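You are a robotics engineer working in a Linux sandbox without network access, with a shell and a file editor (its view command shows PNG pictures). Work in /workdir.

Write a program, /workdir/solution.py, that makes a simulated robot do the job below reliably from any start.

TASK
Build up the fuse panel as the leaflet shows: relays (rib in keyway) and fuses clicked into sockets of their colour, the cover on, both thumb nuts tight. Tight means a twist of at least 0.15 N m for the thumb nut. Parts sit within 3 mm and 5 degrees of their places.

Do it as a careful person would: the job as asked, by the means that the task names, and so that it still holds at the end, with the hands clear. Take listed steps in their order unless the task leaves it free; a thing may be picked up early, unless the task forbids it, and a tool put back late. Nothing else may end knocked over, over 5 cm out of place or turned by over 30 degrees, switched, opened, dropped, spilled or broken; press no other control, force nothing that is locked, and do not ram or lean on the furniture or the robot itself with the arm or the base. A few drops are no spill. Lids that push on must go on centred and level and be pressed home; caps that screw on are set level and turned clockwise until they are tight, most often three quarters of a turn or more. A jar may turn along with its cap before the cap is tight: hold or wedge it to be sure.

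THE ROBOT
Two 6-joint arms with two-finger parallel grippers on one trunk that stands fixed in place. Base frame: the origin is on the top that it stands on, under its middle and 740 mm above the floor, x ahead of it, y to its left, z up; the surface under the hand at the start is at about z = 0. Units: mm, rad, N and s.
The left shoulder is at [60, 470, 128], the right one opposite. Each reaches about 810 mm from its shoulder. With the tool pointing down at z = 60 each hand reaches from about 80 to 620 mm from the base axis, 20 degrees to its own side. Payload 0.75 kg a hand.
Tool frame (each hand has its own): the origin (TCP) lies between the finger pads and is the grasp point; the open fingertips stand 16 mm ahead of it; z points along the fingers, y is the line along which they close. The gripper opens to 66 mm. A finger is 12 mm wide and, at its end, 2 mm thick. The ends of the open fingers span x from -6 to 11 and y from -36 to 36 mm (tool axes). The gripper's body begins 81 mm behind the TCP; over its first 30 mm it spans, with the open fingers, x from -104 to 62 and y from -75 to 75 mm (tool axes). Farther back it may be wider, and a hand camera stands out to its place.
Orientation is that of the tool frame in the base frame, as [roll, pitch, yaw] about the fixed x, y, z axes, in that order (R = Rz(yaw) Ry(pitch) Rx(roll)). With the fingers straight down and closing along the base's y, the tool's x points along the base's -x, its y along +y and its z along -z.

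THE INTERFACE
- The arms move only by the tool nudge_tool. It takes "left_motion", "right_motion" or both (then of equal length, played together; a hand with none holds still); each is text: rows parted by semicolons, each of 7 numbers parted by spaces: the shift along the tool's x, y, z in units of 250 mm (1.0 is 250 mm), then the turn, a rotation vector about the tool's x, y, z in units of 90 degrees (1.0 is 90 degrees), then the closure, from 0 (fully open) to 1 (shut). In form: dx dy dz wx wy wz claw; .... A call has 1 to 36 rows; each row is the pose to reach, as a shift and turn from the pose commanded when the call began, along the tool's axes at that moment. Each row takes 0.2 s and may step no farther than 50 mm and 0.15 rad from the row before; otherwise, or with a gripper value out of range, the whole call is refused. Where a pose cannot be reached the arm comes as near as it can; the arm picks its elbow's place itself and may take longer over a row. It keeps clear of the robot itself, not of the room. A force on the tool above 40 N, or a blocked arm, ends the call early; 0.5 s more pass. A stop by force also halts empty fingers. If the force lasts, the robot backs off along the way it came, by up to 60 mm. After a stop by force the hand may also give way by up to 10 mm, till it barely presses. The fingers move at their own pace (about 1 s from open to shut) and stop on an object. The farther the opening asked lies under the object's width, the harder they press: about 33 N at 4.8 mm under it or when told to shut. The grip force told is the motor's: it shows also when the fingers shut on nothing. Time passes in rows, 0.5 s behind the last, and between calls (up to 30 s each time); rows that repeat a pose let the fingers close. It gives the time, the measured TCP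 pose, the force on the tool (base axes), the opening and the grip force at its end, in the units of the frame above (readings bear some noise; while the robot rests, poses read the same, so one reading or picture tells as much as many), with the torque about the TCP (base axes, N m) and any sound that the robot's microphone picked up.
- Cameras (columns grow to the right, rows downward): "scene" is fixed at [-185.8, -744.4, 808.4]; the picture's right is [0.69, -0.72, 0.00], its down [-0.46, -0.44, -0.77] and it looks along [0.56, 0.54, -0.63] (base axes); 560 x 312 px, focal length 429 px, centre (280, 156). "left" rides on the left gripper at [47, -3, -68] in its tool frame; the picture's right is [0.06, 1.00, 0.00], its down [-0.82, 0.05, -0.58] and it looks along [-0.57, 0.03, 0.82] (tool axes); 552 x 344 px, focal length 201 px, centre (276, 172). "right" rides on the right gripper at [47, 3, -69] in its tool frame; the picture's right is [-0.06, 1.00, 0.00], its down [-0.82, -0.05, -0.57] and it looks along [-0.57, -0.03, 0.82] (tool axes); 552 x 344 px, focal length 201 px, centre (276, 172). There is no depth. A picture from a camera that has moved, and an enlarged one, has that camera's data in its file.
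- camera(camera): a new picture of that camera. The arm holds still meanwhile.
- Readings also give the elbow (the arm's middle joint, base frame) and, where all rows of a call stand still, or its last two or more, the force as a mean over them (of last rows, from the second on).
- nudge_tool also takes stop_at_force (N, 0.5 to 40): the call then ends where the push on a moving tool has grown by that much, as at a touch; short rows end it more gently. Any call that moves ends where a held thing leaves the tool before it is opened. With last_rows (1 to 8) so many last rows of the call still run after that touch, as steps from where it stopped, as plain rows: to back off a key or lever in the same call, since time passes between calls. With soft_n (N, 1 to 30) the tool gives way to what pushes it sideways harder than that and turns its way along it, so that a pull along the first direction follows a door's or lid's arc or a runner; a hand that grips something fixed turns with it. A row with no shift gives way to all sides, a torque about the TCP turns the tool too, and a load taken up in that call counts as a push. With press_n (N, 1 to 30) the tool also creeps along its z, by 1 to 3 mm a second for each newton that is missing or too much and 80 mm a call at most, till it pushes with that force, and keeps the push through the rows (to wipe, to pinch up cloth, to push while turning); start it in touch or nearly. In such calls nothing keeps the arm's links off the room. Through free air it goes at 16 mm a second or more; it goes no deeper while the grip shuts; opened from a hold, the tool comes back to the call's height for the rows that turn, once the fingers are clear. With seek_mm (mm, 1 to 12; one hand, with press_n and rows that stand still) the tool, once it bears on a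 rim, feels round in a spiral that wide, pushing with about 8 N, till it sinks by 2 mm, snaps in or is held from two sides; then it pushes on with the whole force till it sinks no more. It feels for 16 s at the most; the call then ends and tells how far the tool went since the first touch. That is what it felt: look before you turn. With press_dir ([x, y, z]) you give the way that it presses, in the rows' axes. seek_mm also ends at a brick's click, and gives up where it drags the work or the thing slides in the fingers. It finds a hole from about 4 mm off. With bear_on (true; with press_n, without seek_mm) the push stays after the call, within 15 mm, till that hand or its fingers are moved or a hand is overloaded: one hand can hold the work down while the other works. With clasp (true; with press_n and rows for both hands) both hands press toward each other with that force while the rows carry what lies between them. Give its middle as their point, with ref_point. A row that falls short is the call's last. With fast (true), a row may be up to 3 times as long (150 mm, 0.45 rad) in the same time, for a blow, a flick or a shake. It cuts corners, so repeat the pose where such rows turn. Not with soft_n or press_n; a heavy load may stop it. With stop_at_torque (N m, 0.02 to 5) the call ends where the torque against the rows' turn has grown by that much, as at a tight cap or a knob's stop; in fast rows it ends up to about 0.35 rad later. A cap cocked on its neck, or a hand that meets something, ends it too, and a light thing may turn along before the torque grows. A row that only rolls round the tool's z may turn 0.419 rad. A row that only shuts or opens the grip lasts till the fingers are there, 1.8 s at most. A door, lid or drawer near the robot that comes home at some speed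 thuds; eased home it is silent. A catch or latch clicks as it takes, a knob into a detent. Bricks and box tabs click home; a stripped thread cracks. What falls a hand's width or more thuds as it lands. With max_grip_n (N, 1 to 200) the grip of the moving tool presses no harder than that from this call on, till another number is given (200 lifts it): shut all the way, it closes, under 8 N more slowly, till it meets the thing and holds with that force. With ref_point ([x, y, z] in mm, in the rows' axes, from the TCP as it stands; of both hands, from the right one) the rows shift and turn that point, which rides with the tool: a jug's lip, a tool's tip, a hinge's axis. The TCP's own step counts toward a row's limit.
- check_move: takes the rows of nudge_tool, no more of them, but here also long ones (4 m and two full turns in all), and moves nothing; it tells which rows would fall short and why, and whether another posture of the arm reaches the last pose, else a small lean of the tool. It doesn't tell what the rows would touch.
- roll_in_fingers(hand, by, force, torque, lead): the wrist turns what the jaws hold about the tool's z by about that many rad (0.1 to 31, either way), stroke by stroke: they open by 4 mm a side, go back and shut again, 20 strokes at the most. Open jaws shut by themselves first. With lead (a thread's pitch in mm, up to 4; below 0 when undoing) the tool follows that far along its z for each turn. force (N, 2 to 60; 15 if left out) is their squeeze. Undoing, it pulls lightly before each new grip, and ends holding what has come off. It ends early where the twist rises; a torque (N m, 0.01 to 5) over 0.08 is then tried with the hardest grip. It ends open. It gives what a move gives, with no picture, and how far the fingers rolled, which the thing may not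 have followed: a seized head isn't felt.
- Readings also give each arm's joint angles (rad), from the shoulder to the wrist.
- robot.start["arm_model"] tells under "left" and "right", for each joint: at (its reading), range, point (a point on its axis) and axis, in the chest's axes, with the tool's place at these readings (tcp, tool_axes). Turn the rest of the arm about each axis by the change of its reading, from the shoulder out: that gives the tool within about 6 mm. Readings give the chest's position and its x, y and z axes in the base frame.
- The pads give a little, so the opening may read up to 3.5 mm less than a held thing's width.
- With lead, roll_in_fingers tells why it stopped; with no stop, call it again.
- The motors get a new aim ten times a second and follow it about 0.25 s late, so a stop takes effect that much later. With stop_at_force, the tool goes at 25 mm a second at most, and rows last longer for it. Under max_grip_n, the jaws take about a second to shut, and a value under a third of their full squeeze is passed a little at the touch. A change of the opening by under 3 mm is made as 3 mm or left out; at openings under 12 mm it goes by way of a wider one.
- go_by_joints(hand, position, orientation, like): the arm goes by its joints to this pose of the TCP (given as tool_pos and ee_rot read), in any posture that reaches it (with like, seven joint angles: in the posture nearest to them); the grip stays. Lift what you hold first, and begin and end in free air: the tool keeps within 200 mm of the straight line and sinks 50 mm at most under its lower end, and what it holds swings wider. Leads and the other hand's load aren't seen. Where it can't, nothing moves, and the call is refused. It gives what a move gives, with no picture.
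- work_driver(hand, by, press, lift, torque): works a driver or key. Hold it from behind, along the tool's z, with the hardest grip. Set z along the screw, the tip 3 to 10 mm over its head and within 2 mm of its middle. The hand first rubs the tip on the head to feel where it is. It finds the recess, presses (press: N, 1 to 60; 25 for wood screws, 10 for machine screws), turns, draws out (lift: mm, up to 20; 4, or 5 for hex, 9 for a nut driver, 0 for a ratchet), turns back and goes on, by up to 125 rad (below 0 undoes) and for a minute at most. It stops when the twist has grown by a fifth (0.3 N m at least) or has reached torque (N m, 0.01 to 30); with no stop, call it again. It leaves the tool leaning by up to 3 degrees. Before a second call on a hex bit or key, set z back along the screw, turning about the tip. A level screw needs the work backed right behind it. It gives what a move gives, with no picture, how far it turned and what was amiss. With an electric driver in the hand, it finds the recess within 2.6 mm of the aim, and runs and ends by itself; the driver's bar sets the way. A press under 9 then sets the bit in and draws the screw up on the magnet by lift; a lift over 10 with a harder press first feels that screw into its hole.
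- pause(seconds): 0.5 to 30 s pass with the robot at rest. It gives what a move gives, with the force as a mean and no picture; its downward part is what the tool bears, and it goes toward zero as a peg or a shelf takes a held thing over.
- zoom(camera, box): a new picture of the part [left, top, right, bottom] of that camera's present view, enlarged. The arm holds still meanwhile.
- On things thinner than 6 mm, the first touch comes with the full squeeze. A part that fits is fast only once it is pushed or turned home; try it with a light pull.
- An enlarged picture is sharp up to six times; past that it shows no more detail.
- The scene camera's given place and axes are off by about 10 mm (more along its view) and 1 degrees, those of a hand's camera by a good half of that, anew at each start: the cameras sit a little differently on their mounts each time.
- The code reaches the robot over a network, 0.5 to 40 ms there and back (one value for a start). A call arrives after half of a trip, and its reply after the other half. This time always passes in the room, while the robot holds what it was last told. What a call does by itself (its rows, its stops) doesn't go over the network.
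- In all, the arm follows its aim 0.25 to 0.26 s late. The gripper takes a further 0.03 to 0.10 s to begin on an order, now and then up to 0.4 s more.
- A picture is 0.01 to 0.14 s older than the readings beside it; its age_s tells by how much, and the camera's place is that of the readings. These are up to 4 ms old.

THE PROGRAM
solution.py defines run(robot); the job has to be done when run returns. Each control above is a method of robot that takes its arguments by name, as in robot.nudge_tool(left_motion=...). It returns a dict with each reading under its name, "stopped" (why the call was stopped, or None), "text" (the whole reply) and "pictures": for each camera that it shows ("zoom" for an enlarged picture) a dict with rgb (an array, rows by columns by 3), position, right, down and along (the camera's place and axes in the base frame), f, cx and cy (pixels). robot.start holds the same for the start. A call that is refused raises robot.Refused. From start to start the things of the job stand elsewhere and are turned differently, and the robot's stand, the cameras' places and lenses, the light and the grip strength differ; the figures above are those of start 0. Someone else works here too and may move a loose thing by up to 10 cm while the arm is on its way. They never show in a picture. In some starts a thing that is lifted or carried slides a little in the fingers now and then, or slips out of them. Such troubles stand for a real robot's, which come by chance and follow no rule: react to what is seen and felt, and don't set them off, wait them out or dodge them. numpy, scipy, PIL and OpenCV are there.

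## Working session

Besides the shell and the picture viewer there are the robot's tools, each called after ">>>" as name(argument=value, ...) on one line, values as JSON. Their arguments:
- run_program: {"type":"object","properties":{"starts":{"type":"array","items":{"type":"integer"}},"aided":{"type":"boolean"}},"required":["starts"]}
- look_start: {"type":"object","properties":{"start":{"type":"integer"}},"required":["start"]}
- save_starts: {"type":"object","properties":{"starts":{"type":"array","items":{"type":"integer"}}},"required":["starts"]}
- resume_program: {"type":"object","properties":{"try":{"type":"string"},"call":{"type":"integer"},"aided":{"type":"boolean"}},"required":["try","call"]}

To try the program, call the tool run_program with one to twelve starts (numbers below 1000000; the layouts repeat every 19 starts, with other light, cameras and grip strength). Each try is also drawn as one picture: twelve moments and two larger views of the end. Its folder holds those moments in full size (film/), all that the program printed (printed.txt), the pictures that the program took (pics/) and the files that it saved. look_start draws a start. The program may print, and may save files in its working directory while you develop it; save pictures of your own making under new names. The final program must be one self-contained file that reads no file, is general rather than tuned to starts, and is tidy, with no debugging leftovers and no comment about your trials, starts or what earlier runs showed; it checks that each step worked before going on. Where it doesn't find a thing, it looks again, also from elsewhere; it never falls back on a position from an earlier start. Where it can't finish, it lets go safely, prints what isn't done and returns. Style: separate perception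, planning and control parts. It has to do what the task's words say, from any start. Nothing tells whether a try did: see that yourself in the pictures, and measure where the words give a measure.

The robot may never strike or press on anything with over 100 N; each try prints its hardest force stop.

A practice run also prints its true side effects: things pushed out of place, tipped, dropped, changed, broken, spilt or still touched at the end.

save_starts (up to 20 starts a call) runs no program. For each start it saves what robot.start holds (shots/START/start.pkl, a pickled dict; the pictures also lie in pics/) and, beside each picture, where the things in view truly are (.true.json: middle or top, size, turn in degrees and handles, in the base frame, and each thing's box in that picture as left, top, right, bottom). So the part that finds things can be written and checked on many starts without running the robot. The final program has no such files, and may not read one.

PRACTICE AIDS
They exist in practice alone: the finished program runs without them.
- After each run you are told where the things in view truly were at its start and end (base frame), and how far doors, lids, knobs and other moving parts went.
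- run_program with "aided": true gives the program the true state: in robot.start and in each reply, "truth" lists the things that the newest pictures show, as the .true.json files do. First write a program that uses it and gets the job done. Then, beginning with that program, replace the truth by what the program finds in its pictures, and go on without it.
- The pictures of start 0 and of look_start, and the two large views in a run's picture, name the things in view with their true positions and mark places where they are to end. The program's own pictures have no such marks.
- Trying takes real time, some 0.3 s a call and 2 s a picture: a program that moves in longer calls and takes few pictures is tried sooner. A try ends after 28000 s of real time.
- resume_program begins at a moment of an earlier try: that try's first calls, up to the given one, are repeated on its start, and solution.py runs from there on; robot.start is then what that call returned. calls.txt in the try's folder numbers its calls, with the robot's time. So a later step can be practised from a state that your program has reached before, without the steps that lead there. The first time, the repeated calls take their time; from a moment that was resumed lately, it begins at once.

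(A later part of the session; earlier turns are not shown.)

```bash
cd /workdir && sed -n 1,380p src/4_perception.py
```

```text
# ======================================================================================
# Perception
# ======================================================================================

def camera_frame(picture):
    U, _, V = np.linalg.svd(np.column_stack([picture["right"], picture["down"], picture["along"]]))
    return frame(U @ V, picture["position"])


def chroma(rgb):
    return (rgb + 2) / (rgb.sum(-1, keepdims=True) + 6)


def table_gains(rgb):
    """Channel gains that give the green table top its reference hue."""
    rgb = rgb.astype(np.float32)
    shares = chroma(rgb)
    red, green, blue = np.moveaxis(shares, -1, 0)
    table = (green > red + 0.04) & (green > blue) & (red > 0.22) & (rgb.sum(-1) > 200)
    if table.sum() < 500:
        return np.ones(3, np.float32)
    return (TABLE_SHARES / np.median(shares[table], 0)).astype(np.float32)


def ramp(value, zero, one):
    return np.clip((value - zero) / (one - zero), 0, 1)


def tint(rgb):
    """Hue and saturation as the angle and the length of a complex number."""
    red, green, blue = np.moveaxis(chroma(rgb) - GREY_SHARES, -1, 0)
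    return (red - green) * np.float32(0.707) + (red + green - 2 * blue) * np.complex64(0.408j)


def greyness(rgb):
    """1 for grey or white pixels, 0 for the table top and for coloured ones."""
    t = tint(rgb)
    return ramp(-t.real, 0.04, 0.018) * ramp(abs(t), 0.09, 0.05)


def likeness(rgb, colour, vivid=1.0):
    """How well each pixel matches a colour, from 0 to 1; with vivid below 1, paler shades count too."""
    if colour == "table":
        t = tint(rgb)
        return ramp(-t.real, 0.026, 0.042) * ramp(abs(t), 0.17, 0.13) * ramp(rgb.max(-1), 35, 55)
    if colour == "white":
        return greyness(rgb) * ramp(rgb.min(-1), 70, 120)
    if colour == "dark":
        return np.maximum(greyness(rgb) * ramp(rgb.max(-1), 135, 100), ramp(rgb.max(-1), 55, 35))
    hue, least, tolerance = HUES[colour]
    t = tint(rgb) * np.complex64(np.exp(-1j * deg(hue)))
    return (ramp(t.real, 0.65 * least * vivid, 1.35 * least * vivid) * ramp(rgb.max(-1), 20, 40)
            * ramp(abs(np.angle(t, deg=True)), tolerance + 5, tolerance - 5))


def disc(diameter):
    return cv2.getStructuringElement(cv2.MORPH_ELLIPSE, (int(diameter) | 1,) * 2)


def patches(rgb, colour, scale):
    """The likeness to a colour, with the print on coloured parts filled in; scale is in pixels a mm."""
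    plain = likeness(rgb, colour).astype(np.float32)
    return cv2.morphologyEx(plain, cv2.MORPH_CLOSE, disc(6 * scale)) if colour in HUES else plain


def contrast(rgb, colour):
    """An image whose value falls outward across the outline of a thing of that colour."""
    return -np.log(rgb.max(-1) + 10) if colour == "dark" else likeness(rgb, colour)


def sample(image, uv):
    uv = uv.astype(np.float32)
    return cv2.remap(image, uv[..., 0], uv[..., 1], cv2.INTER_LINEAR, borderMode=cv2.BORDER_REPLICATE)


class View:
    """A picture, balanced on the table's colour and brightness, and the pinhole camera that took it."""

    def __init__(self, picture, pose, gains):
        self.rgb = picture["rgb"].astype(np.float32) * gains
        coarse = self.rgb[::6, ::6]
        table = likeness(coarse, "table") > 0.8
        if table.mean() > 0.05:
            self.rgb *= np.clip(160 / np.median(coarse[table][:, 1]), 0.6, 1.8)
        self.f = picture["f"]
        self.centre = np.array([picture["cx"], picture["cy"]]) - 0.5
        self.size = np.array(self.rgb.shape[1::-1])
        self.pose = pose
        self.clear = np.ones(self.rgb.shape[:2], np.float32)

    @property
    def eye(self):
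        return self.pose[:3, 3]

    def depth(self, points):
        return (points - self.eye) @ self.pose[:3, 2]

    def pixels(self, points):
        local = apply(inv(self.pose), points)
        return self.centre + self.f * local[..., :2] / np.maximum(local[..., 2:], 1e-3)

    def holds(self, uv, border=0):
        return ((uv >= border) & (uv <= self.size - 1 - border)).all(-1)

    def rays(self, uv):
        slope = (np.asarray(uv, float) - self.centre) / self.f
        return np.concatenate([slope, np.ones_like(slope[..., :1])], -1) @ self.pose[:3, :3].T

    def on_level(self, uv, height):
        rays = self.rays(uv)
        return self.eye + rays * (height - self.eye[2]) / np.minimum(rays[..., 2:], -1e-3)

    def paint(self, image, corners, value):
        """Fill the silhouette of a convex solid."""
        corners = corners[self.depth(corners) > 5]
        if len(corners) > 2:
            hull = cv2.convexHull(np.round(np.clip(self.pixels(corners), -1e4, 1e4) * 16).astype(np.int32))
            cv2.fillConvexPoly(image, hull, value, cv2.LINE_8, 4)

    def hide(self, corners):
        """Leave out of account what a convex solid covers."""
        self.paint(self.clear, corners, 0)

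    def without(self, hulls):
        """A copy in which the given convex solids are hidden too."""
        view = copy.copy(self)
        view.clear = self.clear.copy()
        for corners in hulls:
            view.hide(corners)
        return view

    def hide_fingers(self):
        sections = finger_sections(self.width)
        for side, (a, b) in itertools.product((-1, 1), zip(sections, sections[1:])):
            self.hide(apply(self.tool, np.vstack([a, b]) * [1, side, 1]))

    def spotlight(self, point, radius, cell):
        """The surroundings of a point as a camera turned toward it would see them, at cell mm a pixel."""
        spot = copy.copy(self)
        toward = (point - self.eye) / norm(point - self.eye)
        across = np.cross(self.pose[:3, 1], toward)
        across /= norm(across)
        spot.pose = frame(np.column_stack([across, np.cross(toward, across), toward]), self.eye)
        half, spot.cell = int(radius / cell), cell
        spot.f, spot.centre, spot.size = norm(point - self.eye) / cell, np.array([half, half]), np.full(2, 2 * half + 1)
        uv = self.pixels(self.eye + spot.rays(np.stack(np.meshgrid(*map(np.arange, spot.size)), -1)))
        shrink = min(int(self.f / spot.f) | 1, 9)
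        spot.rgb = sample(cv2.blur(self.rgb, (shrink, shrink)), uv)
        spot.clear = sample(self.clear, uv) * self.holds(uv)
        return spot

    def shows(self, point, radius=22):
        """The share of a point's surroundings that is in the picture and not hidden."""
        return self.spotlight(point, radius, 3.0).clear.mean() if self.depth(point) > 30 else 0.0

    def box_around(self, points, margin):
        """The part of the picture, of the picture's own shape, that holds the points."""
        uv = np.atleast_2d(self.pixels(points))
        pad = margin * self.f / max(np.mean(self.depth(points)), 20)
        low, high = np.clip(uv.min(0) - pad, 0, self.size), np.clip(uv.max(0) + pad, 0, self.size)
        span = self.size * np.clip(((high - low) / self.size).max(), 1 / 6, 1)
        corner = np.clip((low + high - span) / 2, 0, self.size - span)
        return [float(v) for v in (*corner, *(corner + span))]


# ---- fitting an outline to the edges in pictures

def find_steps(image, uv, outward, reach):
    """Along each outward normal: the offset and the height of the nearest strong fall in the image."""
    span = int(np.ceil(reach.max())) + 3
    t = np.arange(-span, span + 1.0)
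    along = outward[:, None, ::-1] * [1, -1]
    line = uv[:, None] + t[None, :, None] * outward[:, None]
    profile = sum(sample(image, line + side * along) for side in (-1.2, 0, 1.2)) / 3
    fall = (profile[:, :-4] + 2 * profile[:, 1:-3] - 2 * profile[:, 3:-1] - profile[:, 4:]) / 3
    t = t[2:-2]
    peak = np.zeros(fall.shape, bool)
    peak[:, 1:-1] = (fall[:, 1:-1] >= fall[:, :-2]) & (fall[:, 1:-1] > fall[:, 2:])
    merit = fall * peak * np.exp(-0.5 * (t / reach[:, None]) ** 2) * (abs(t) <= reach[:, None])
    best, rows = np.clip(merit.argmax(1), 1, len(t) - 2), np.arange(len(uv))
    a, b, c = fall[rows, best - 1], fall[rows, best], fall[rows, best + 1]
    offset = t[best] + np.clip(0.5 * (a - c) / np.minimum(a - 2 * b + c, -1e-6), -0.5, 0.5)
    return offset, np.where(merit[rows, best] > 0, b, 0)


def edge_planes(view, image, pose, outline, reach, least):
    """Matches outline points to edges. Gives the points, their planes through the eye, and how many were tried."""
    points, tangents, outward = outline
    placed = apply(pose, points)
    uv = view.pixels(placed)
    along = view.pixels(apply(pose, points + 0.1 * tangents)) - uv
    normal = along[:, ::-1] * [1, -1] / (norm(along)[:, None] + 1e-9)
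    out = view.pixels(apply(pose, points + 0.1 * outward)) - uv
    normal *= np.where((out * normal).sum(1) < 0, -1, 1)[:, None]
    seen = view.holds(uv, 3) & (view.depth(placed) > 20) & (sample(view.clear, uv[None])[0] > 0.9)
    if not seen.any():
        return np.zeros((0, 3)), np.zeros((0, 4)), 0
    points, uv, normal = points[seen], uv[seen], normal[seen]
    offset, height = find_steps(image, uv, normal, np.clip(reach * view.f / view.depth(placed[seen]), 2, 60))
    edge = uv + offset[:, None] * normal
    planes = np.c_[normal, -((edge - view.centre) * normal).sum(1) / view.f] @ view.pose[:3, :3].T
    planes /= norm(planes)[:, None]
    found = height > least
    return points[found], np.c_[planes, -planes @ view.eye][found], int(seen.sum())


class Fit:
    """The pose near `guess` at which an outline lies on the edges of one or more pictures.

    layers are pairs of a view and an image whose value falls outward across the outline;
    outline(view, pose) gives points, tangents and outward directions in the thing's frame;
    prior is the information that holds the pose at the guess.
    """

    def __init__(self, layers, outline, guess, reaches, prior, least):
        pose = guess.copy()
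        for reach in reaches:
            found = [edge_planes(view, image, pose, outline(view, pose), reach, least) for view, image in layers]
            points, planes = np.vstack([f[0] for f in found]), np.vstack([f[1] for f in found])
            for round_ in range(4):
                miss = (apply(pose, points) * planes[:, :3]).sum(1) + planes[:, 3]
                local = planes[:, :3] @ pose[:3, :3]
                J = np.c_[local, np.cross(points, local)]
                scale = max(0.15, reach / 2 / (1 + round_))
                weight = 1 / (1 + (miss / scale) ** 2) ** 2 / max(scale, 0.3) ** 2
                self.information = (J * weight[:, None]).T @ J
                pull = J.T @ (weight * miss) + prior @ untwist(inv(guess) @ pose)
                pose = pose @ twist(-np.linalg.solve(self.information + prior, pull))
        self.pose = pose
        self.matched = int((abs(miss) < max(0.4, 0.6 * reaches[-1])).sum())
        self.share = self.matched / max(sum(f[2] for f in found), 1)


# ---- things of a known shape

def silhouette(corners, step=1.5):
    """The outline function of a convex solid."""
    def outline(view, pose):
        ring = corners[cv2.convexHull(view.pixels(apply(pose, corners)).astype(np.float32), returnPoints=False)[:, 0]]
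        rows = []
        for a, b in zip(ring, np.roll(ring, 1, 0)):
            count = int(norm(b - a) / step)
            rows += [(a + (b - a) * (k + 0.5) / count, b - a) for k in range(count)]
        points, tangents = (np.array(column) for column in zip(*rows))
        return points, tangents / norm(tangents)[:, None], (points - corners.mean(0)) / 10
    return outline


def evidence(spot, colour):
    """Per pixel of a spotlight: how like the body's colour, metal and something dark it is, and whether it counts."""
    body = patches(spot.rgb, colour, 1 / spot.cell)
    grey = greyness(spot.rgb) * (1 - body * (colour in HUES))
    maps = [body, grey, likeness(spot.rgb, "dark"), np.ones_like(spot.clear)]
    return (np.stack(maps, -1) * spot.clear[..., None]).astype(np.float32)


# Rows: elsewhere, body, metal, dark trimming, around the metal, around the body, faces that mirror the table.
TEMPLATE_WEIGHTS = np.float32([[0, 0, 0, 0], [1, 0, 0, -0.45], [0, 0.7, 0, -0.3], [0, 0, 1.5, -0.6],
                               [-0.3, -0.25, 0, 0], [-0.7, 0, 0, 0], [0.4, 0, 0, -0.1]])


def template(view, kind, pose, rim):
    """Per pixel, what the evidence counts if the thing is at that pose."""
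    label = np.zeros(view.size[::-1], np.uint8)
    eye = apply(inv(pose), view.eye)
    front = [(eye - box.pose[:3, 3]) @ outward > -abs(box.half @ outward) for box, _, outward in kind.trimmings]
    grazed = [side for side in (X, -X, Y, -Y, Z, -Z) if 0 < eye @ side - abs(side) @ kind.size / 2 < 0.4 * norm(eye)]
    for layer in (False, None, True):
        if layer is None:
            view.paint(label, apply(pose, kind.body), 1)
            for side in grazed:
                view.paint(label, apply(pose, kind.body[kind.body @ side > abs(side) @ kind.size / 2 - 0.1]), 6)
        for (box, look, _), in_front in zip(kind.trimmings, front):
            if layer is not None and in_front == layer:
                view.paint(label, apply(pose, box.corners()), 2 if look == "metal" else 3)
    brush = np.ones((2 * rim + 1,) * 2, np.uint8)
    for inside, around in (([2], 4), ([1, 6], 5)):
        label[(cv2.dilate(np.uint8(np.isin(label, inside)), brush) > 0) & (label == 0)] = around
    return TEMPLATE_WEIGHTS[label]


def level_prior(pose, height, tilt):
    """Information that holds a thing at its height and level, each within the given spread."""
    up = pose[2, :3]
    prior = np.eye(6) * 1e-3
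    prior[:3, :3] += np.outer(up, up) / height ** 2
    prior[3:, 3:] += (np.eye(3) - np.outer(up, up)) / tilt ** 2
    return prior


def fit_thing(views, thing, prior, reaches=(3, 1.5, 0.8)):
    layers = [(view, cv2.GaussianBlur(contrast(view.rgb, thing.colour), (0, 0), 0.8)) for view in views]
    return Fit(layers, silhouette(thing.kind.body), thing.pose, reaches, prior, 0.2)


def agreement(view, thing, cell=0.5):
    """The area (mm2) that speaks for the thing at its pose, and its share of the most there could be."""
    spot = view.spotlight(thing.place, thing.kind.radius + 5, cell)
    weights = template(spot, thing.kind, thing.pose, int(2.5 / cell))
    seen = (weights * evidence(spot, thing.colour)).sum()
    return seen * cell ** 2, seen / max(np.maximum(weights.sum(-1), 0).sum(), 1)


class Matcher:
    """Slides the templates of a kind of thing over the surroundings of a point."""

    def __init__(self, view, point, colour, kind, leeway):
        self.kind = kind
        self.wide, self.narrow = (view.spotlight(point, kind.radius + 5 + extra, 1.0) for extra in (leeway, 0))
        self.maps = evidence(self.wide, colour)

    def match(self, pose):
        """For the thing at a pose on the line of sight: the best score, and the pose shifted there on its level."""
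        scores = cv2.matchTemplate(self.maps, template(self.narrow, self.kind, pose, 3), cv2.TM_CCORR)
        _, score, _, corner = cv2.minMaxLoc(scores)
        return score, frame(pose[:3, :3], self.wide.on_level(self.narrow.centre + corner, pose[2, 3]))


def settle_on_edges(view, thing):
    """Refine the pose of a thing that rests on a level; returns the area that speaks for it."""
    spot = view.spotlight(thing.place, thing.kind.radius + 12, 0.33)
    thing.pose = fit_thing([spot], thing, level_prior(thing.pose, 0.15, 0.01), (4, 2, 1)).pose
    area, thing.score = agreement(view, thing)
    return area


def relay_print():
    """The two lines printed on a relay's top, at two pixels a mm. The rib lies below them."""
    lines = []
    for words in ("12 V", "40 A"):
        ink = cv2.putText(np.zeros((200, 500), np.uint8), words, (30, 150), cv2.FONT_HERSHEY_SIMPLEX, 4, 255, 18)
        x, y, width, height = cv2.boundingRect(ink)
        lines.append(np.pad(cv2.resize(ink[y:y + height, x:x + width], (32, 12), interpolation=cv2.INTER_AREA), 2))
    return cv2.GaussianBlur(np.float32(np.vstack(lines)), (0, 0), 1.0)


RELAY_PRINT = relay_print()


def read_print(view, thing):
    """Turn a relay about its z as its print tells. Returns how well that shows, or None if its top is not in plain view."""
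    top = apply(thing.pose, thing.kind.size / 2 * Z)
    facing = (view.eye - top) @ thing.pose[:3, 2] / norm(view.eye - top)
    if thing.kind is not RELAY or facing < 0.08 or view.shows(top, 10) < 0.9:
        return None
    spot, steps = view.spotlight(top, 18, min(0.5, 1.5 * facing)), np.arange(-11.5, 12, 0.5)
    face = np.stack(np.meshgrid(steps, steps, [0], indexing="ij"), -1)[:, :, 0]
    ink = sample(spot.rgb[..., 1], spot.pixels(top + face @ thing.pose[:3, :3].T)) * (-1 if thing.colour == "white" else 1)
    ink = cv2.GaussianBlur(ink, (0, 0), 0.8) - cv2.GaussianBlur(ink, (0, 0), 8)
    matches = [cv2.matchTemplate(ink, np.rot90(RELAY_PRINT, k).copy(), cv2.TM_CCOEFF_NORMED).max() for k in range(4)]
    if max(matches) > 0.68:
        thing.pose = thing.pose @ frame(rot(Z, np.argmax(matches) * np.pi / 2))
    return max(matches) if facing > 0.45 else None


def rests_along(view, point, kind, supports):
    """The ways a thing can rest on the line of sight to a point, on the table or on one of the supports."""
    uv = view.pixels(point)
    for R, height, odds in kind.rests:
        middle = view.on_level(uv, height)
        if all(support.beside(middle) > -5 for support in supports):
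            yield R, middle, odds
        for support in supports:
            sunk = kind.size[2] / 2 if R is UP else height
            middle = view.on_level(uv, support.corners()[:, 2].max() + sunk)
            if support.beside(middle) < (12 if R is UP else 3):
                yield R, middle, 0.95 if R is UP else min(odds, 0.92)


def locate(view, point, colour, kinds, supports=()):
    """The thing of that colour and of one of the kinds that best explains the view near a point, or None."""
    found = []
    for kind in kinds:
        matcher = Matcher(view, point, colour, kind, 16)
        for R, middle, odds in rests_along(view, point, kind, supports):
            yaws = np.arange(0, kind.period if abs(R[2, 2]) > 0.9 else 2 * np.pi, deg(15))
            best = sorted((matcher.match(frame(rot(Z, yaw) @ R, middle)) for yaw in yaws), key=lambda one: -one[0])
            found += [(score * odds, odds, Thing(kind, colour, pose)) for score, pose in best[:3 if odds == 1 else 1]]
```

```bash
cd /workdir && sed -n 381,730p src/4_perception.py
```

```text
    rated = []
    for rank, (_, odds, thing) in enumerate(sorted(found, key=lambda one: -one[0])):
        if rank < 5 or thing.pose[2, 2] > 0.9:
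            area = settle_on_edges(view, thing)
            rated.append((area * odds * (1 + 0.35 * ramp(read_print(view, thing) or 0, 0.45, 0.7)), thing))
    return max(rated, key=lambda one: one[0], default=(0, None))[1]


def find_again(view, thing):
    """The thing as a close view shows it, near where it was and turned much the same; or None.

    Glare lowers the score, but a thing that has gone scores below zero. A part that shows well
    also tells its height by its size, and a relay tells by its print where its rib is.
    """
    again = Thing(thing.kind, thing.colour, Matcher(view, thing.place, thing.colour, thing.kind, 14).match(thing.pose)[1])
    settle_on_edges(view, again)
    distance, angle = gap(again.pose, thing.pose)
    if again.score < 0 or distance > (13 if again.score > 0.5 else 5) or angle > deg(15 if again.score > 0.5 else 5):
        return None
    if again.score > 0.65 and thing.kind in (FUSE, RELAY):
        spot = view.spotlight(again.place, thing.kind.radius + 12, 0.2)
        fit = fit_thing([spot], again, level_prior(again.pose, 10, 0.003), (1.5, 1, 0.6))
        if fit.share > 0.7 and gap(fit.pose, again.pose)[0] < 10:
            again.pose = between(again.pose, fit.pose, 0.8)
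    legible = read_print(view, again)
    return again if legible is None or legible > 0.6 else None


def blobs(view, colour, height, table):
    """Patches of a colour that could be things on the table: how good the view of each is, and its point."""
    scale = view.f / (view.eye[2] - height)
    mask = np.uint8(patches(view.rgb, colour, scale) * view.clear > 0.5)
    mask = cv2.morphologyEx(mask, cv2.MORPH_OPEN, disc(scale * (10 if colour == "white" else 6)))
    _, _, stats, centres = cv2.connectedComponentsWithStats(mask)
    for area, uv in zip(stats[1:, cv2.CC_STAT_AREA], centres[1:]):
        point = view.on_level(uv, height)
        area *= (view.depth(point) / view.f) ** 2 * view.depth(point) / norm(point - view.eye)
        if 110 < area < 4000 and cv2.pointPolygonTest(table, point[:2], True) > 12:
            steep = (view.eye[2] - height) / norm(point - view.eye)
            yield steep + view.shows(point, 30) + min(area, 500) / 2000, point


def find_things(views, colour, kinds, table, supports=()):
    """All things of a colour and of the given kinds that the views show within the table's outline."""
    found, misses = [], []
    height = kinds[0].rests[0][1] + 4
    candidates = [(quality, point, view) for view in views for quality, point in blobs(view, colour, height, table)]
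    for _, point, view in sorted(candidates, key=lambda one: -one[0]):
        for _ in range(3):
            rest = view.without([corners for thing in found for corners in thing.hulls(3)])
            spot = rest.spotlight(point, 32, 1.0)
            left = (likeness(spot.rgb, colour) * spot.clear).sum()
            known = any(norm(thing.place - point) < 25 for thing in found)
            if left < (330 if known else 100) or sum(norm(miss - point) < 15 for miss in misses) > 1:
                break
            thing = locate(rest, point, colour, kinds, supports)
            if thing is None or thing.score < 0.45 or any(norm(thing.place - other.place) < 18 for other in found):
                misses.append(point)
                break
            found.append(thing)
    return found


# ---- a thing in the fingers

@functools.cache
def creases(kind):
    """Points along the edges of a body and its blades: place, direction, and the normals of the two faces."""
    rows = []
    for corners in [kind.body] + [box.corners() for box, _, _ in kind.trimmings if kind is FUSE]:
        hull = ConvexHull(corners)
        for one, others in enumerate(hull.neighbors):
            for other in others[others > one]:
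                normals = hull.equations[[one, other], :3]
                a, b = corners[np.intersect1d(hull.simplices[one], hull.simplices[other])]
                count = round(norm(b - a) / 2) * (normals[0] @ normals[1] < 0.9)
                rows += [(a + (b - a) * (k + 0.5) / count, (b - a) / norm(b - a), *normals) for k in range(count)]
    return tuple(np.array(column, np.float32) for column in zip(*rows))


def lasting_edges(views):
    """Thin edges that all the views have in common, upright ones and level ones; strong ones count 1."""
    maps = []
    for upright in (1, 0):
        smooth = [cv2.GaussianBlur(np.log(view.rgb + 12), (0, 0), 2.5 - 1.3 * upright, sigmaY=1.2 + 0.6 * upright)
                  for view in views]
        slope = np.min([norm(cv2.Sobel(image, -1, upright, 1 - upright)) / 8 for image in smooth], 0)
        crest = slope >= cv2.dilate(slope, np.ones((3 - 2 * upright, 1 + 2 * upright)))
        maps.append(crest * slope ** 2 / (slope ** 2 + 0.013 ** 2))
    return maps


class HandFit:
    """The pose in the tool's frame at which a held thing shows, and the share of its edges that fit there.

    The views are of the same part of the picture, with the hand in different places, so the
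    background drops out. The thing may have slid along the pads and swung about the closing line.
    """

    # Blur (mm), candidates kept, then steps and their numbers: swing (degrees), across, sideways, along the sight.
    SEARCH = ((0.5, 6, (4, 0.7, 0.8, 3), (8, 14, 2, 1)), (0.3, 3, (1.5, 0.3, 0.3, 1), (2, 2, 2, 2)),
              (0.18, 1, (0.6, 0.12, 0.15, 0.4), (2, 2, 1, 2)))

    def __init__(self, views, load):
        self.load, self.lens = load, copy.copy(views[-1])
        self.lens.pose = inv(self.lens.tool) @ self.lens.pose
        sight = (load.place - self.lens.eye) * [1, 0, 1]
        self.axes = np.array([np.cross(Y, sight) / norm(sight), Y, sight / norm(sight)])
        edges, scale = lasting_edges(views), self.lens.f / self.lens.depth(load.place)
        coloured = cv2.blur(np.mean([likeness(view.rgb, load.colour, 0.5) for view in views], 0), (5, 5))
        self.coloured = 0.4 + 0.6 * ramp(cv2.dilate(coloured, np.ones((int(2 * scale) | 1,) * 2)), 0.1, 0.6)
        best = [(0.0, 0.0, 0.0, np.zeros(3))]
        for blur, keep, steps, counts in self.SEARCH:
            self.edges = [np.minimum(cv2.GaussianBlur(one, (0, 0), blur * scale) * 2.5 * blur * scale, 1) for one in edges]
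            swings, *lines = [np.arange(-n, n + 1) * step for step, n in zip(steps, counts)]
            grid = np.stack(np.meshgrid(*lines), -1).reshape(-1, 3)
            found = [self.best_shift(swing + by, shift + grid) for _, _, swing, shift in best for by in deg(swings)]
            best = sorted(found, key=lambda one: -one[0])[:keep]
        _, self.share, swing, shift = best[0]
        self.pose = frame(rot(Y, swing) @ load.pose[:3, :3], load.place + shift @ self.axes)

    def best_shift(self, swing, shifts):
        """The best of the shifts for the thing swung by an angle: merit, share, swing and shift."""
        points, tangents, *normals = creases(self.load.kind)
        R, places = rot(Y, swing) @ self.load.pose[:3, :3], self.load.place + shifts @ self.axes
        toward = ((self.lens.eye - places) @ R)[:, None].astype(np.float32) - points
        half = self.load.kind.size / 2 - 0.3
        ends = np.array([(side * half - points) / (toward + 1e-6) for side in (-1, 1)])
        enters, leaves = ends.min(0).max(-1), ends.max(0).min(-1)
        seen = np.logical_or(*((toward * normal).sum(-1) > 0 for normal in normals)) & ((enters > leaves) | (leaves < 0.02))
        weight = seen * norm(np.cross(toward, tangents)) / norm(toward)
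        uv = self.lens.pixels(places[:, None] + points @ R.T)
        found = np.where(abs(tangents @ R[1]) > 0.7, sample(self.edges[1], uv), sample(self.edges[0], uv))
        found *= np.where((abs(points) < half + 0.4).all(1), sample(self.coloured, uv), 0.7)
        odd = np.minimum(norm(shifts / [3, 0.8, 1.5]) ** 2 + (swing / deg(4)) ** 2, 9 + norm(shifts / [6, 0.8, 3]) ** 2)
        merit = ((found - 0.35) * weight).sum(1) - odd / 2
        k = merit.argmax()
        return merit[k], found[k] @ weight[k] / weight[k].sum(), swing, shifts[k]


# ---- big things, found by where they cover the table

class Chart:
    """What the views tell of each cell of the table top: whether one saw it bare, and how white it looked."""

    CELL, LOW, HIGH = 3.0, np.array([-60, -800]), np.array([840, 720])

    def __init__(self, views):
        axes = [np.arange(low, high, self.CELL) for low, high in zip(self.LOW, self.HIGH)]
        grid = np.stack(np.meshgrid(*axes, [0], indexing="ij"), -1)[:, :, 0]
        self.bare, self.white, count = (np.zeros(grid.shape[:2], np.float32) for _ in range(3))
        for view in views:
            uv = view.pixels(grid)
            seen = np.float32(sample(view.clear, uv) * view.holds(uv) * (view.depth(grid) > 30))
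            rgb = cv2.blur(view.rgb, (3, 3))
            bare = cv2.morphologyEx(likeness(rgb, "table"), cv2.MORPH_OPEN, np.ones((7, 7)))
            self.bare = np.maximum(self.bare, seen * sample(bare, uv))
            self.white += seen * sample(likeness(rgb, "white"), uv)
            count += seen
        self.white /= np.maximum(count, 1)
        self.seen = count > 0.5

    def cells(self, points):
        """Points as columns and rows for OpenCV."""
        return np.round((points[:, 1::-1] - self.LOW[::-1]) / self.CELL).astype(np.int32)

    def points(self, cells):
        return np.reshape(cells, (-1, 2))[:, ::-1] * self.CELL + self.LOW

    def table(self):
        """The outline of the table top."""
        bare = cv2.morphologyEx(np.uint8(self.bare > 0.6), cv2.MORPH_OPEN, np.ones((5, 5)))
        _, labels, stats, _ = cv2.connectedComponentsWithStats(bare)
        large = stats[:, cv2.CC_STAT_AREA] > 0.2 * stats[1:, cv2.CC_STAT_AREA].max()
        return np.float32(self.points(cv2.convexHull(cv2.findNonZero(np.uint8(large[labels] * bare)))))

    def search(self, kind, turns):
        """The white thing whose footprint best covers the table, with bare table around it."""
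        half, best = int(kind.radius / self.CELL) + 8, (-np.inf, None)
        maps = np.dstack([self.white - self.bare, self.bare])
        maps = cv2.copyMakeBorder(maps, half, half, half, half, cv2.BORDER_CONSTANT)
        offsets = np.stack(np.mgrid[-half:half + 1, -half:half + 1], -1) * self.CELL
        for turn in turns:
            beyond = (abs(offsets @ rot(Z, turn)[:2, :2]) - kind.size[:2] / 2).max(-1)
            inside, around = (beyond < 0) & (beyond > -24), (beyond > 0) & (beyond < 15)
            weights = np.float32(np.dstack([inside / inside.sum(), around / around.sum()]))
            _, score, _, cell = cv2.minMaxLoc(cv2.matchTemplate(maps, weights, cv2.TM_CCORR))
            if score > best[0]:
                best = score, frame(rot(Z, turn), [*self.points(cell)[0], kind.rests[0][1]])
        return Thing(kind, "white", best[1], best[0])

    def explain(self, corners):
        """Strike out the cells under a convex solid."""
        for layer in (self.white, self.seen.view(np.uint8)):
            cv2.fillConvexPoly(layer, cv2.convexHull(self.cells(corners)), 0)

    def clutter(self, table):
        """Tall boxes over the patches of the table that are covered by something unknown."""
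        covered = cv2.fillConvexPoly(np.zeros(self.seen.shape, np.uint8), self.cells(table), 1)
        covered = cv2.morphologyEx(covered * self.seen * (self.bare < 0.3), cv2.MORPH_OPEN, np.ones((11, 11)))
        blots = [self.points(c) for c in cv2.findContours(covered, cv2.RETR_EXTERNAL, cv2.CHAIN_APPROX_SIMPLE)[0]]
        return [Box((*patch.min(0) - 10, 0), (*patch.max(0) + 10, 260)) for patch in blots]


def fit_footprint(views, thing):
    """The pose at which a big thing's outline parts it from the bare table."""
    skin = np.vstack([box.skin(30) for box in thing.boxes()])
    near = [view for view in views if (view.holds(view.pixels(skin)) & (view.depth(skin) > 30)).any()]
    layers = [(view, cv2.GaussianBlur(1 - likeness(view.rgb, "table"), (0, 0), 1.0)) for view in near]
    if not layers:
        return thing.pose
    prior = level_prior(thing.pose, 0.01, 1e-4) + np.diag([0.3, 0.3, 0, 0, 0, 3e4])
    return Fit(layers, silhouette(thing.kind.body, 6), thing.pose, (8, 5, 3), prior, 0.3).pose


# ---- the panel

def label_outline():
    rows = []
    for socket in SOCKETS:
        a, b = socket.label_half
        for side in (-1, 1):
            rows += [(socket.label + [side * a, u * b, 0], Y, side * X) for u in np.linspace(-0.85, 0.85, 8)]
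            rows += [(socket.label + [u * a, side * b, 0], X, side * Y) for u in np.linspace(-0.6, 0.6, 4)]
    return tuple(np.array(column) for column in zip(*rows))


LABEL_OUTLINE = label_outline()


def search_panel(view, guess, span, turns):
    """A rough pose of the panel, from the pattern of its coloured labels within span of the guess."""
    cell = 2.0
    half = np.array([160, 160]) + span
    grid = np.stack(np.meshgrid(*[np.arange(-h, h + 1, cell) for h in half], [0], indexing="ij"), -1)[:, :, 0]
    uv = view.pixels(apply(guess, grid))
    flat = sample(view.rgb, uv) * view.holds(uv)[..., None]
    maps = {}
    for colour in {socket.colour for socket in SOCKETS}:
        patch = cv2.blur(likeness(flat, colour), (13, 4))
        maps[colour] = patch - np.maximum(np.roll(patch, 6, 0), np.roll(patch, -6, 0))
    labels, n = np.array([socket.label for socket in SOCKETS]), int(span / cell)
    best, cells = -np.inf, None
    for turn, scale in itertools.product(turns, (0.85, 0.92, 1.0, 1.08, 1.16)):
        index = np.round((scale * (labels @ rot(Z, turn).T)[:, :2] + half) / cell).astype(int)
        score = sum(maps[s.colour][i - n:i + n + 1, j - n:j + n + 1] for (i, j), s in zip(index, SOCKETS))
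        if score.max() > best:
            best, cells = score.max(), index + np.unravel_index(score.argmax(), score.shape) - n
    model, seen = [], []
    for (i, j), socket in zip(cells, SOCKETS):
        window = np.s_[max(i - 4, 0):i + 5, max(j - 6, 0):j + 7]
        patch = maps[socket.colour][window]
        if patch.max() > 0.2:
            weight = np.clip(patch - 0.7 * patch.max(), 0, None)[..., None]
            model.append(socket.label)
            seen.append(view.pixels(apply(guess, (weight * grid[window]).sum((0, 1)) / weight.sum())))
    if len(model) < 6:
        return None
    model, seen = np.array(model), np.array(seen)
    size = view.depth(guess[:3, 3]) / view.f

    def miss(v):
        off = (view.pixels(apply(guess @ twist(v), model)) - seen) * size
        return np.r_[off.ravel(), v * [0.005, 0.005, 0.1, 15, 15, 3]]

    start = np.r_[(cells * cell - half - labels[:, :2]).mean(0), 0, 0, 0, 0]
    return guess @ twist(least_squares(miss, start, loss="soft_l1").x)


def fit_labels(views, guess, reaches, prior=np.eye(6) * 1e-4):
    layers = [(view, np.minimum(2 * view.rgb.max(2) - view.rgb.min(2), 255)) for view in views]
    return Fit(layers, lambda view, pose: LABEL_OUTLINE, guess, reaches, prior, 25)


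def fingertip_outline(width):
    """The edges of both fingertips that stand out in the hand camera's picture."""
    upper, lower = np.array([8.16, width / 2 + 0.2, 16.0]), np.array([-2.0, width / 2 + 0.3, 16.07])
    outer, inner = np.array([0.207, 0.421, -1]), np.array([-0.419, 0.133, -1])
    rows = [(upper + 1.75 * Y + back * outer, outer, X) for back in range(2, 19, 2)]
    rows += [(lower + back * inner, inner, -Y) for back in range(2, 19, 2)]
    rows += [(upper + share * (lower - upper), X, -Y) for share in np.linspace(0.2, 0.8, 6)]
    return tuple(np.vstack([column, np.array(column) * [1, -1, 1]]) for column in zip(*rows))


def fit_fingertips(view):
    """Where the tool's frame shows in a view of the open fingers."""
    outline, image = fingertip_outline(view.width), -np.sqrt(view.rgb.mean(2))
    prior = np.diag([0.003] * 3 + [1e4] * 3)
    shifts = [(0, 0, 0), (-6, 0, 8), (6, 0, -8), (-10, 0, 15), (0, 7, 0), (0, -7, 0), (6, 0, 4), (-6, 0, -4)]
    fits = [Fit([(view, image)], lambda view, pose: outline, view.tool @ frame(p=shift), (6, 4, 2, 1, 0.6), prior, 1.0)
            for shift in shifts]
    return max(fits, key=lambda fit: fit.matched)


class Calibration:
    """Solves for both arms' joint offsets and camera mounts, and the panel's place.

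    It is fed with fits of the panel's labels and of the fingertips.
    """

    SPREAD = np.r_[[0.04] * 6, [7.0] * 3, [0.012] * 3]
    NOISE = np.diag(np.r_[[0.3] * 3, [0.0015] * 3] ** 2)

    def __init__(self, arms):
        self.arms, self.records = list(arms), []
        self.place, self.has_panel = np.zeros(3), False

    @property
    def panel(self):
        return frame(rot(Z, self.place[2]), [self.place[0], self.place[1], PANEL_HEIGHT])

    def add(self, arm, view, fit, of_panel=True):
        if of_panel and not self.has_panel:
            self.place = np.r_[fit.pose[:2, 3], np.arctan2(fit.pose[1, 0], fit.pose[0, 0])]
            self.has_panel = True
        spread = 8 * np.linalg.inv(fit.information + np.eye(6) * 1e-4) + self.NOISE
        self.records.append((arm, view.read, inv(view.pose) @ fit.pose, np.linalg.inv(spread), of_panel))
        for patience in (3000, 300, 30, 12):
            self.improve(patience)

    def improve(self, patience):
        """One Gauss-Newton step; records that miss by much more than patience (chi square) count little."""
        state = np.r_[self.place, *[np.r_[arm.offsets, arm.mount_error] for arm in self.arms]]
        prior = np.r_[0, 0, 0, np.tile(self.SPREAD ** -2, len(self.arms))]
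        normal, pull = np.diag(prior + 1e-9), prior * state
        for arm, read, seen, information, of_panel in self.records:
            points, axes, tool = arm.chain.links(read + arm.offsets)
            camera = tool @ arm.mount @ twist(arm.mount_error)
            target = self.panel if of_panel else tool
            miss = untwist(inv(camera @ seen) @ target)
            own, R, origin = camera[:3, :3].T, target[:3, :3], target[:3, 3]
            J = np.zeros((len(state), 6))
            first = 3 + 12 * self.arms.index(arm)
            if of_panel:
                J[0, :3], J[1, :3], J[2, 3:] = X, Y, Z
                J[first:first + 6] = -np.c_[np.cross(axes, origin - points), axes]
            J[first + 6:first + 12] = -np.vstack([np.c_[own, 0 * own], np.c_[np.cross(own, origin - camera[:3, 3]), own]])
            J = np.c_[J[:, :3] @ R, J[:, 3:] @ R]
            weight = information / (1 + miss @ information @ miss / patience)
            normal, pull = normal + J @ weight @ J.T, pull + J @ weight @ miss
        state -= np.linalg.solve(normal, pull)
        self.place = state[:3]
        for k, arm in enumerate(self.arms):
            arm.offsets, arm.mount_error = state[3 + 12 * k:9 + 12 * k], state[9 + 12 * k:15 + 12 * k]
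```

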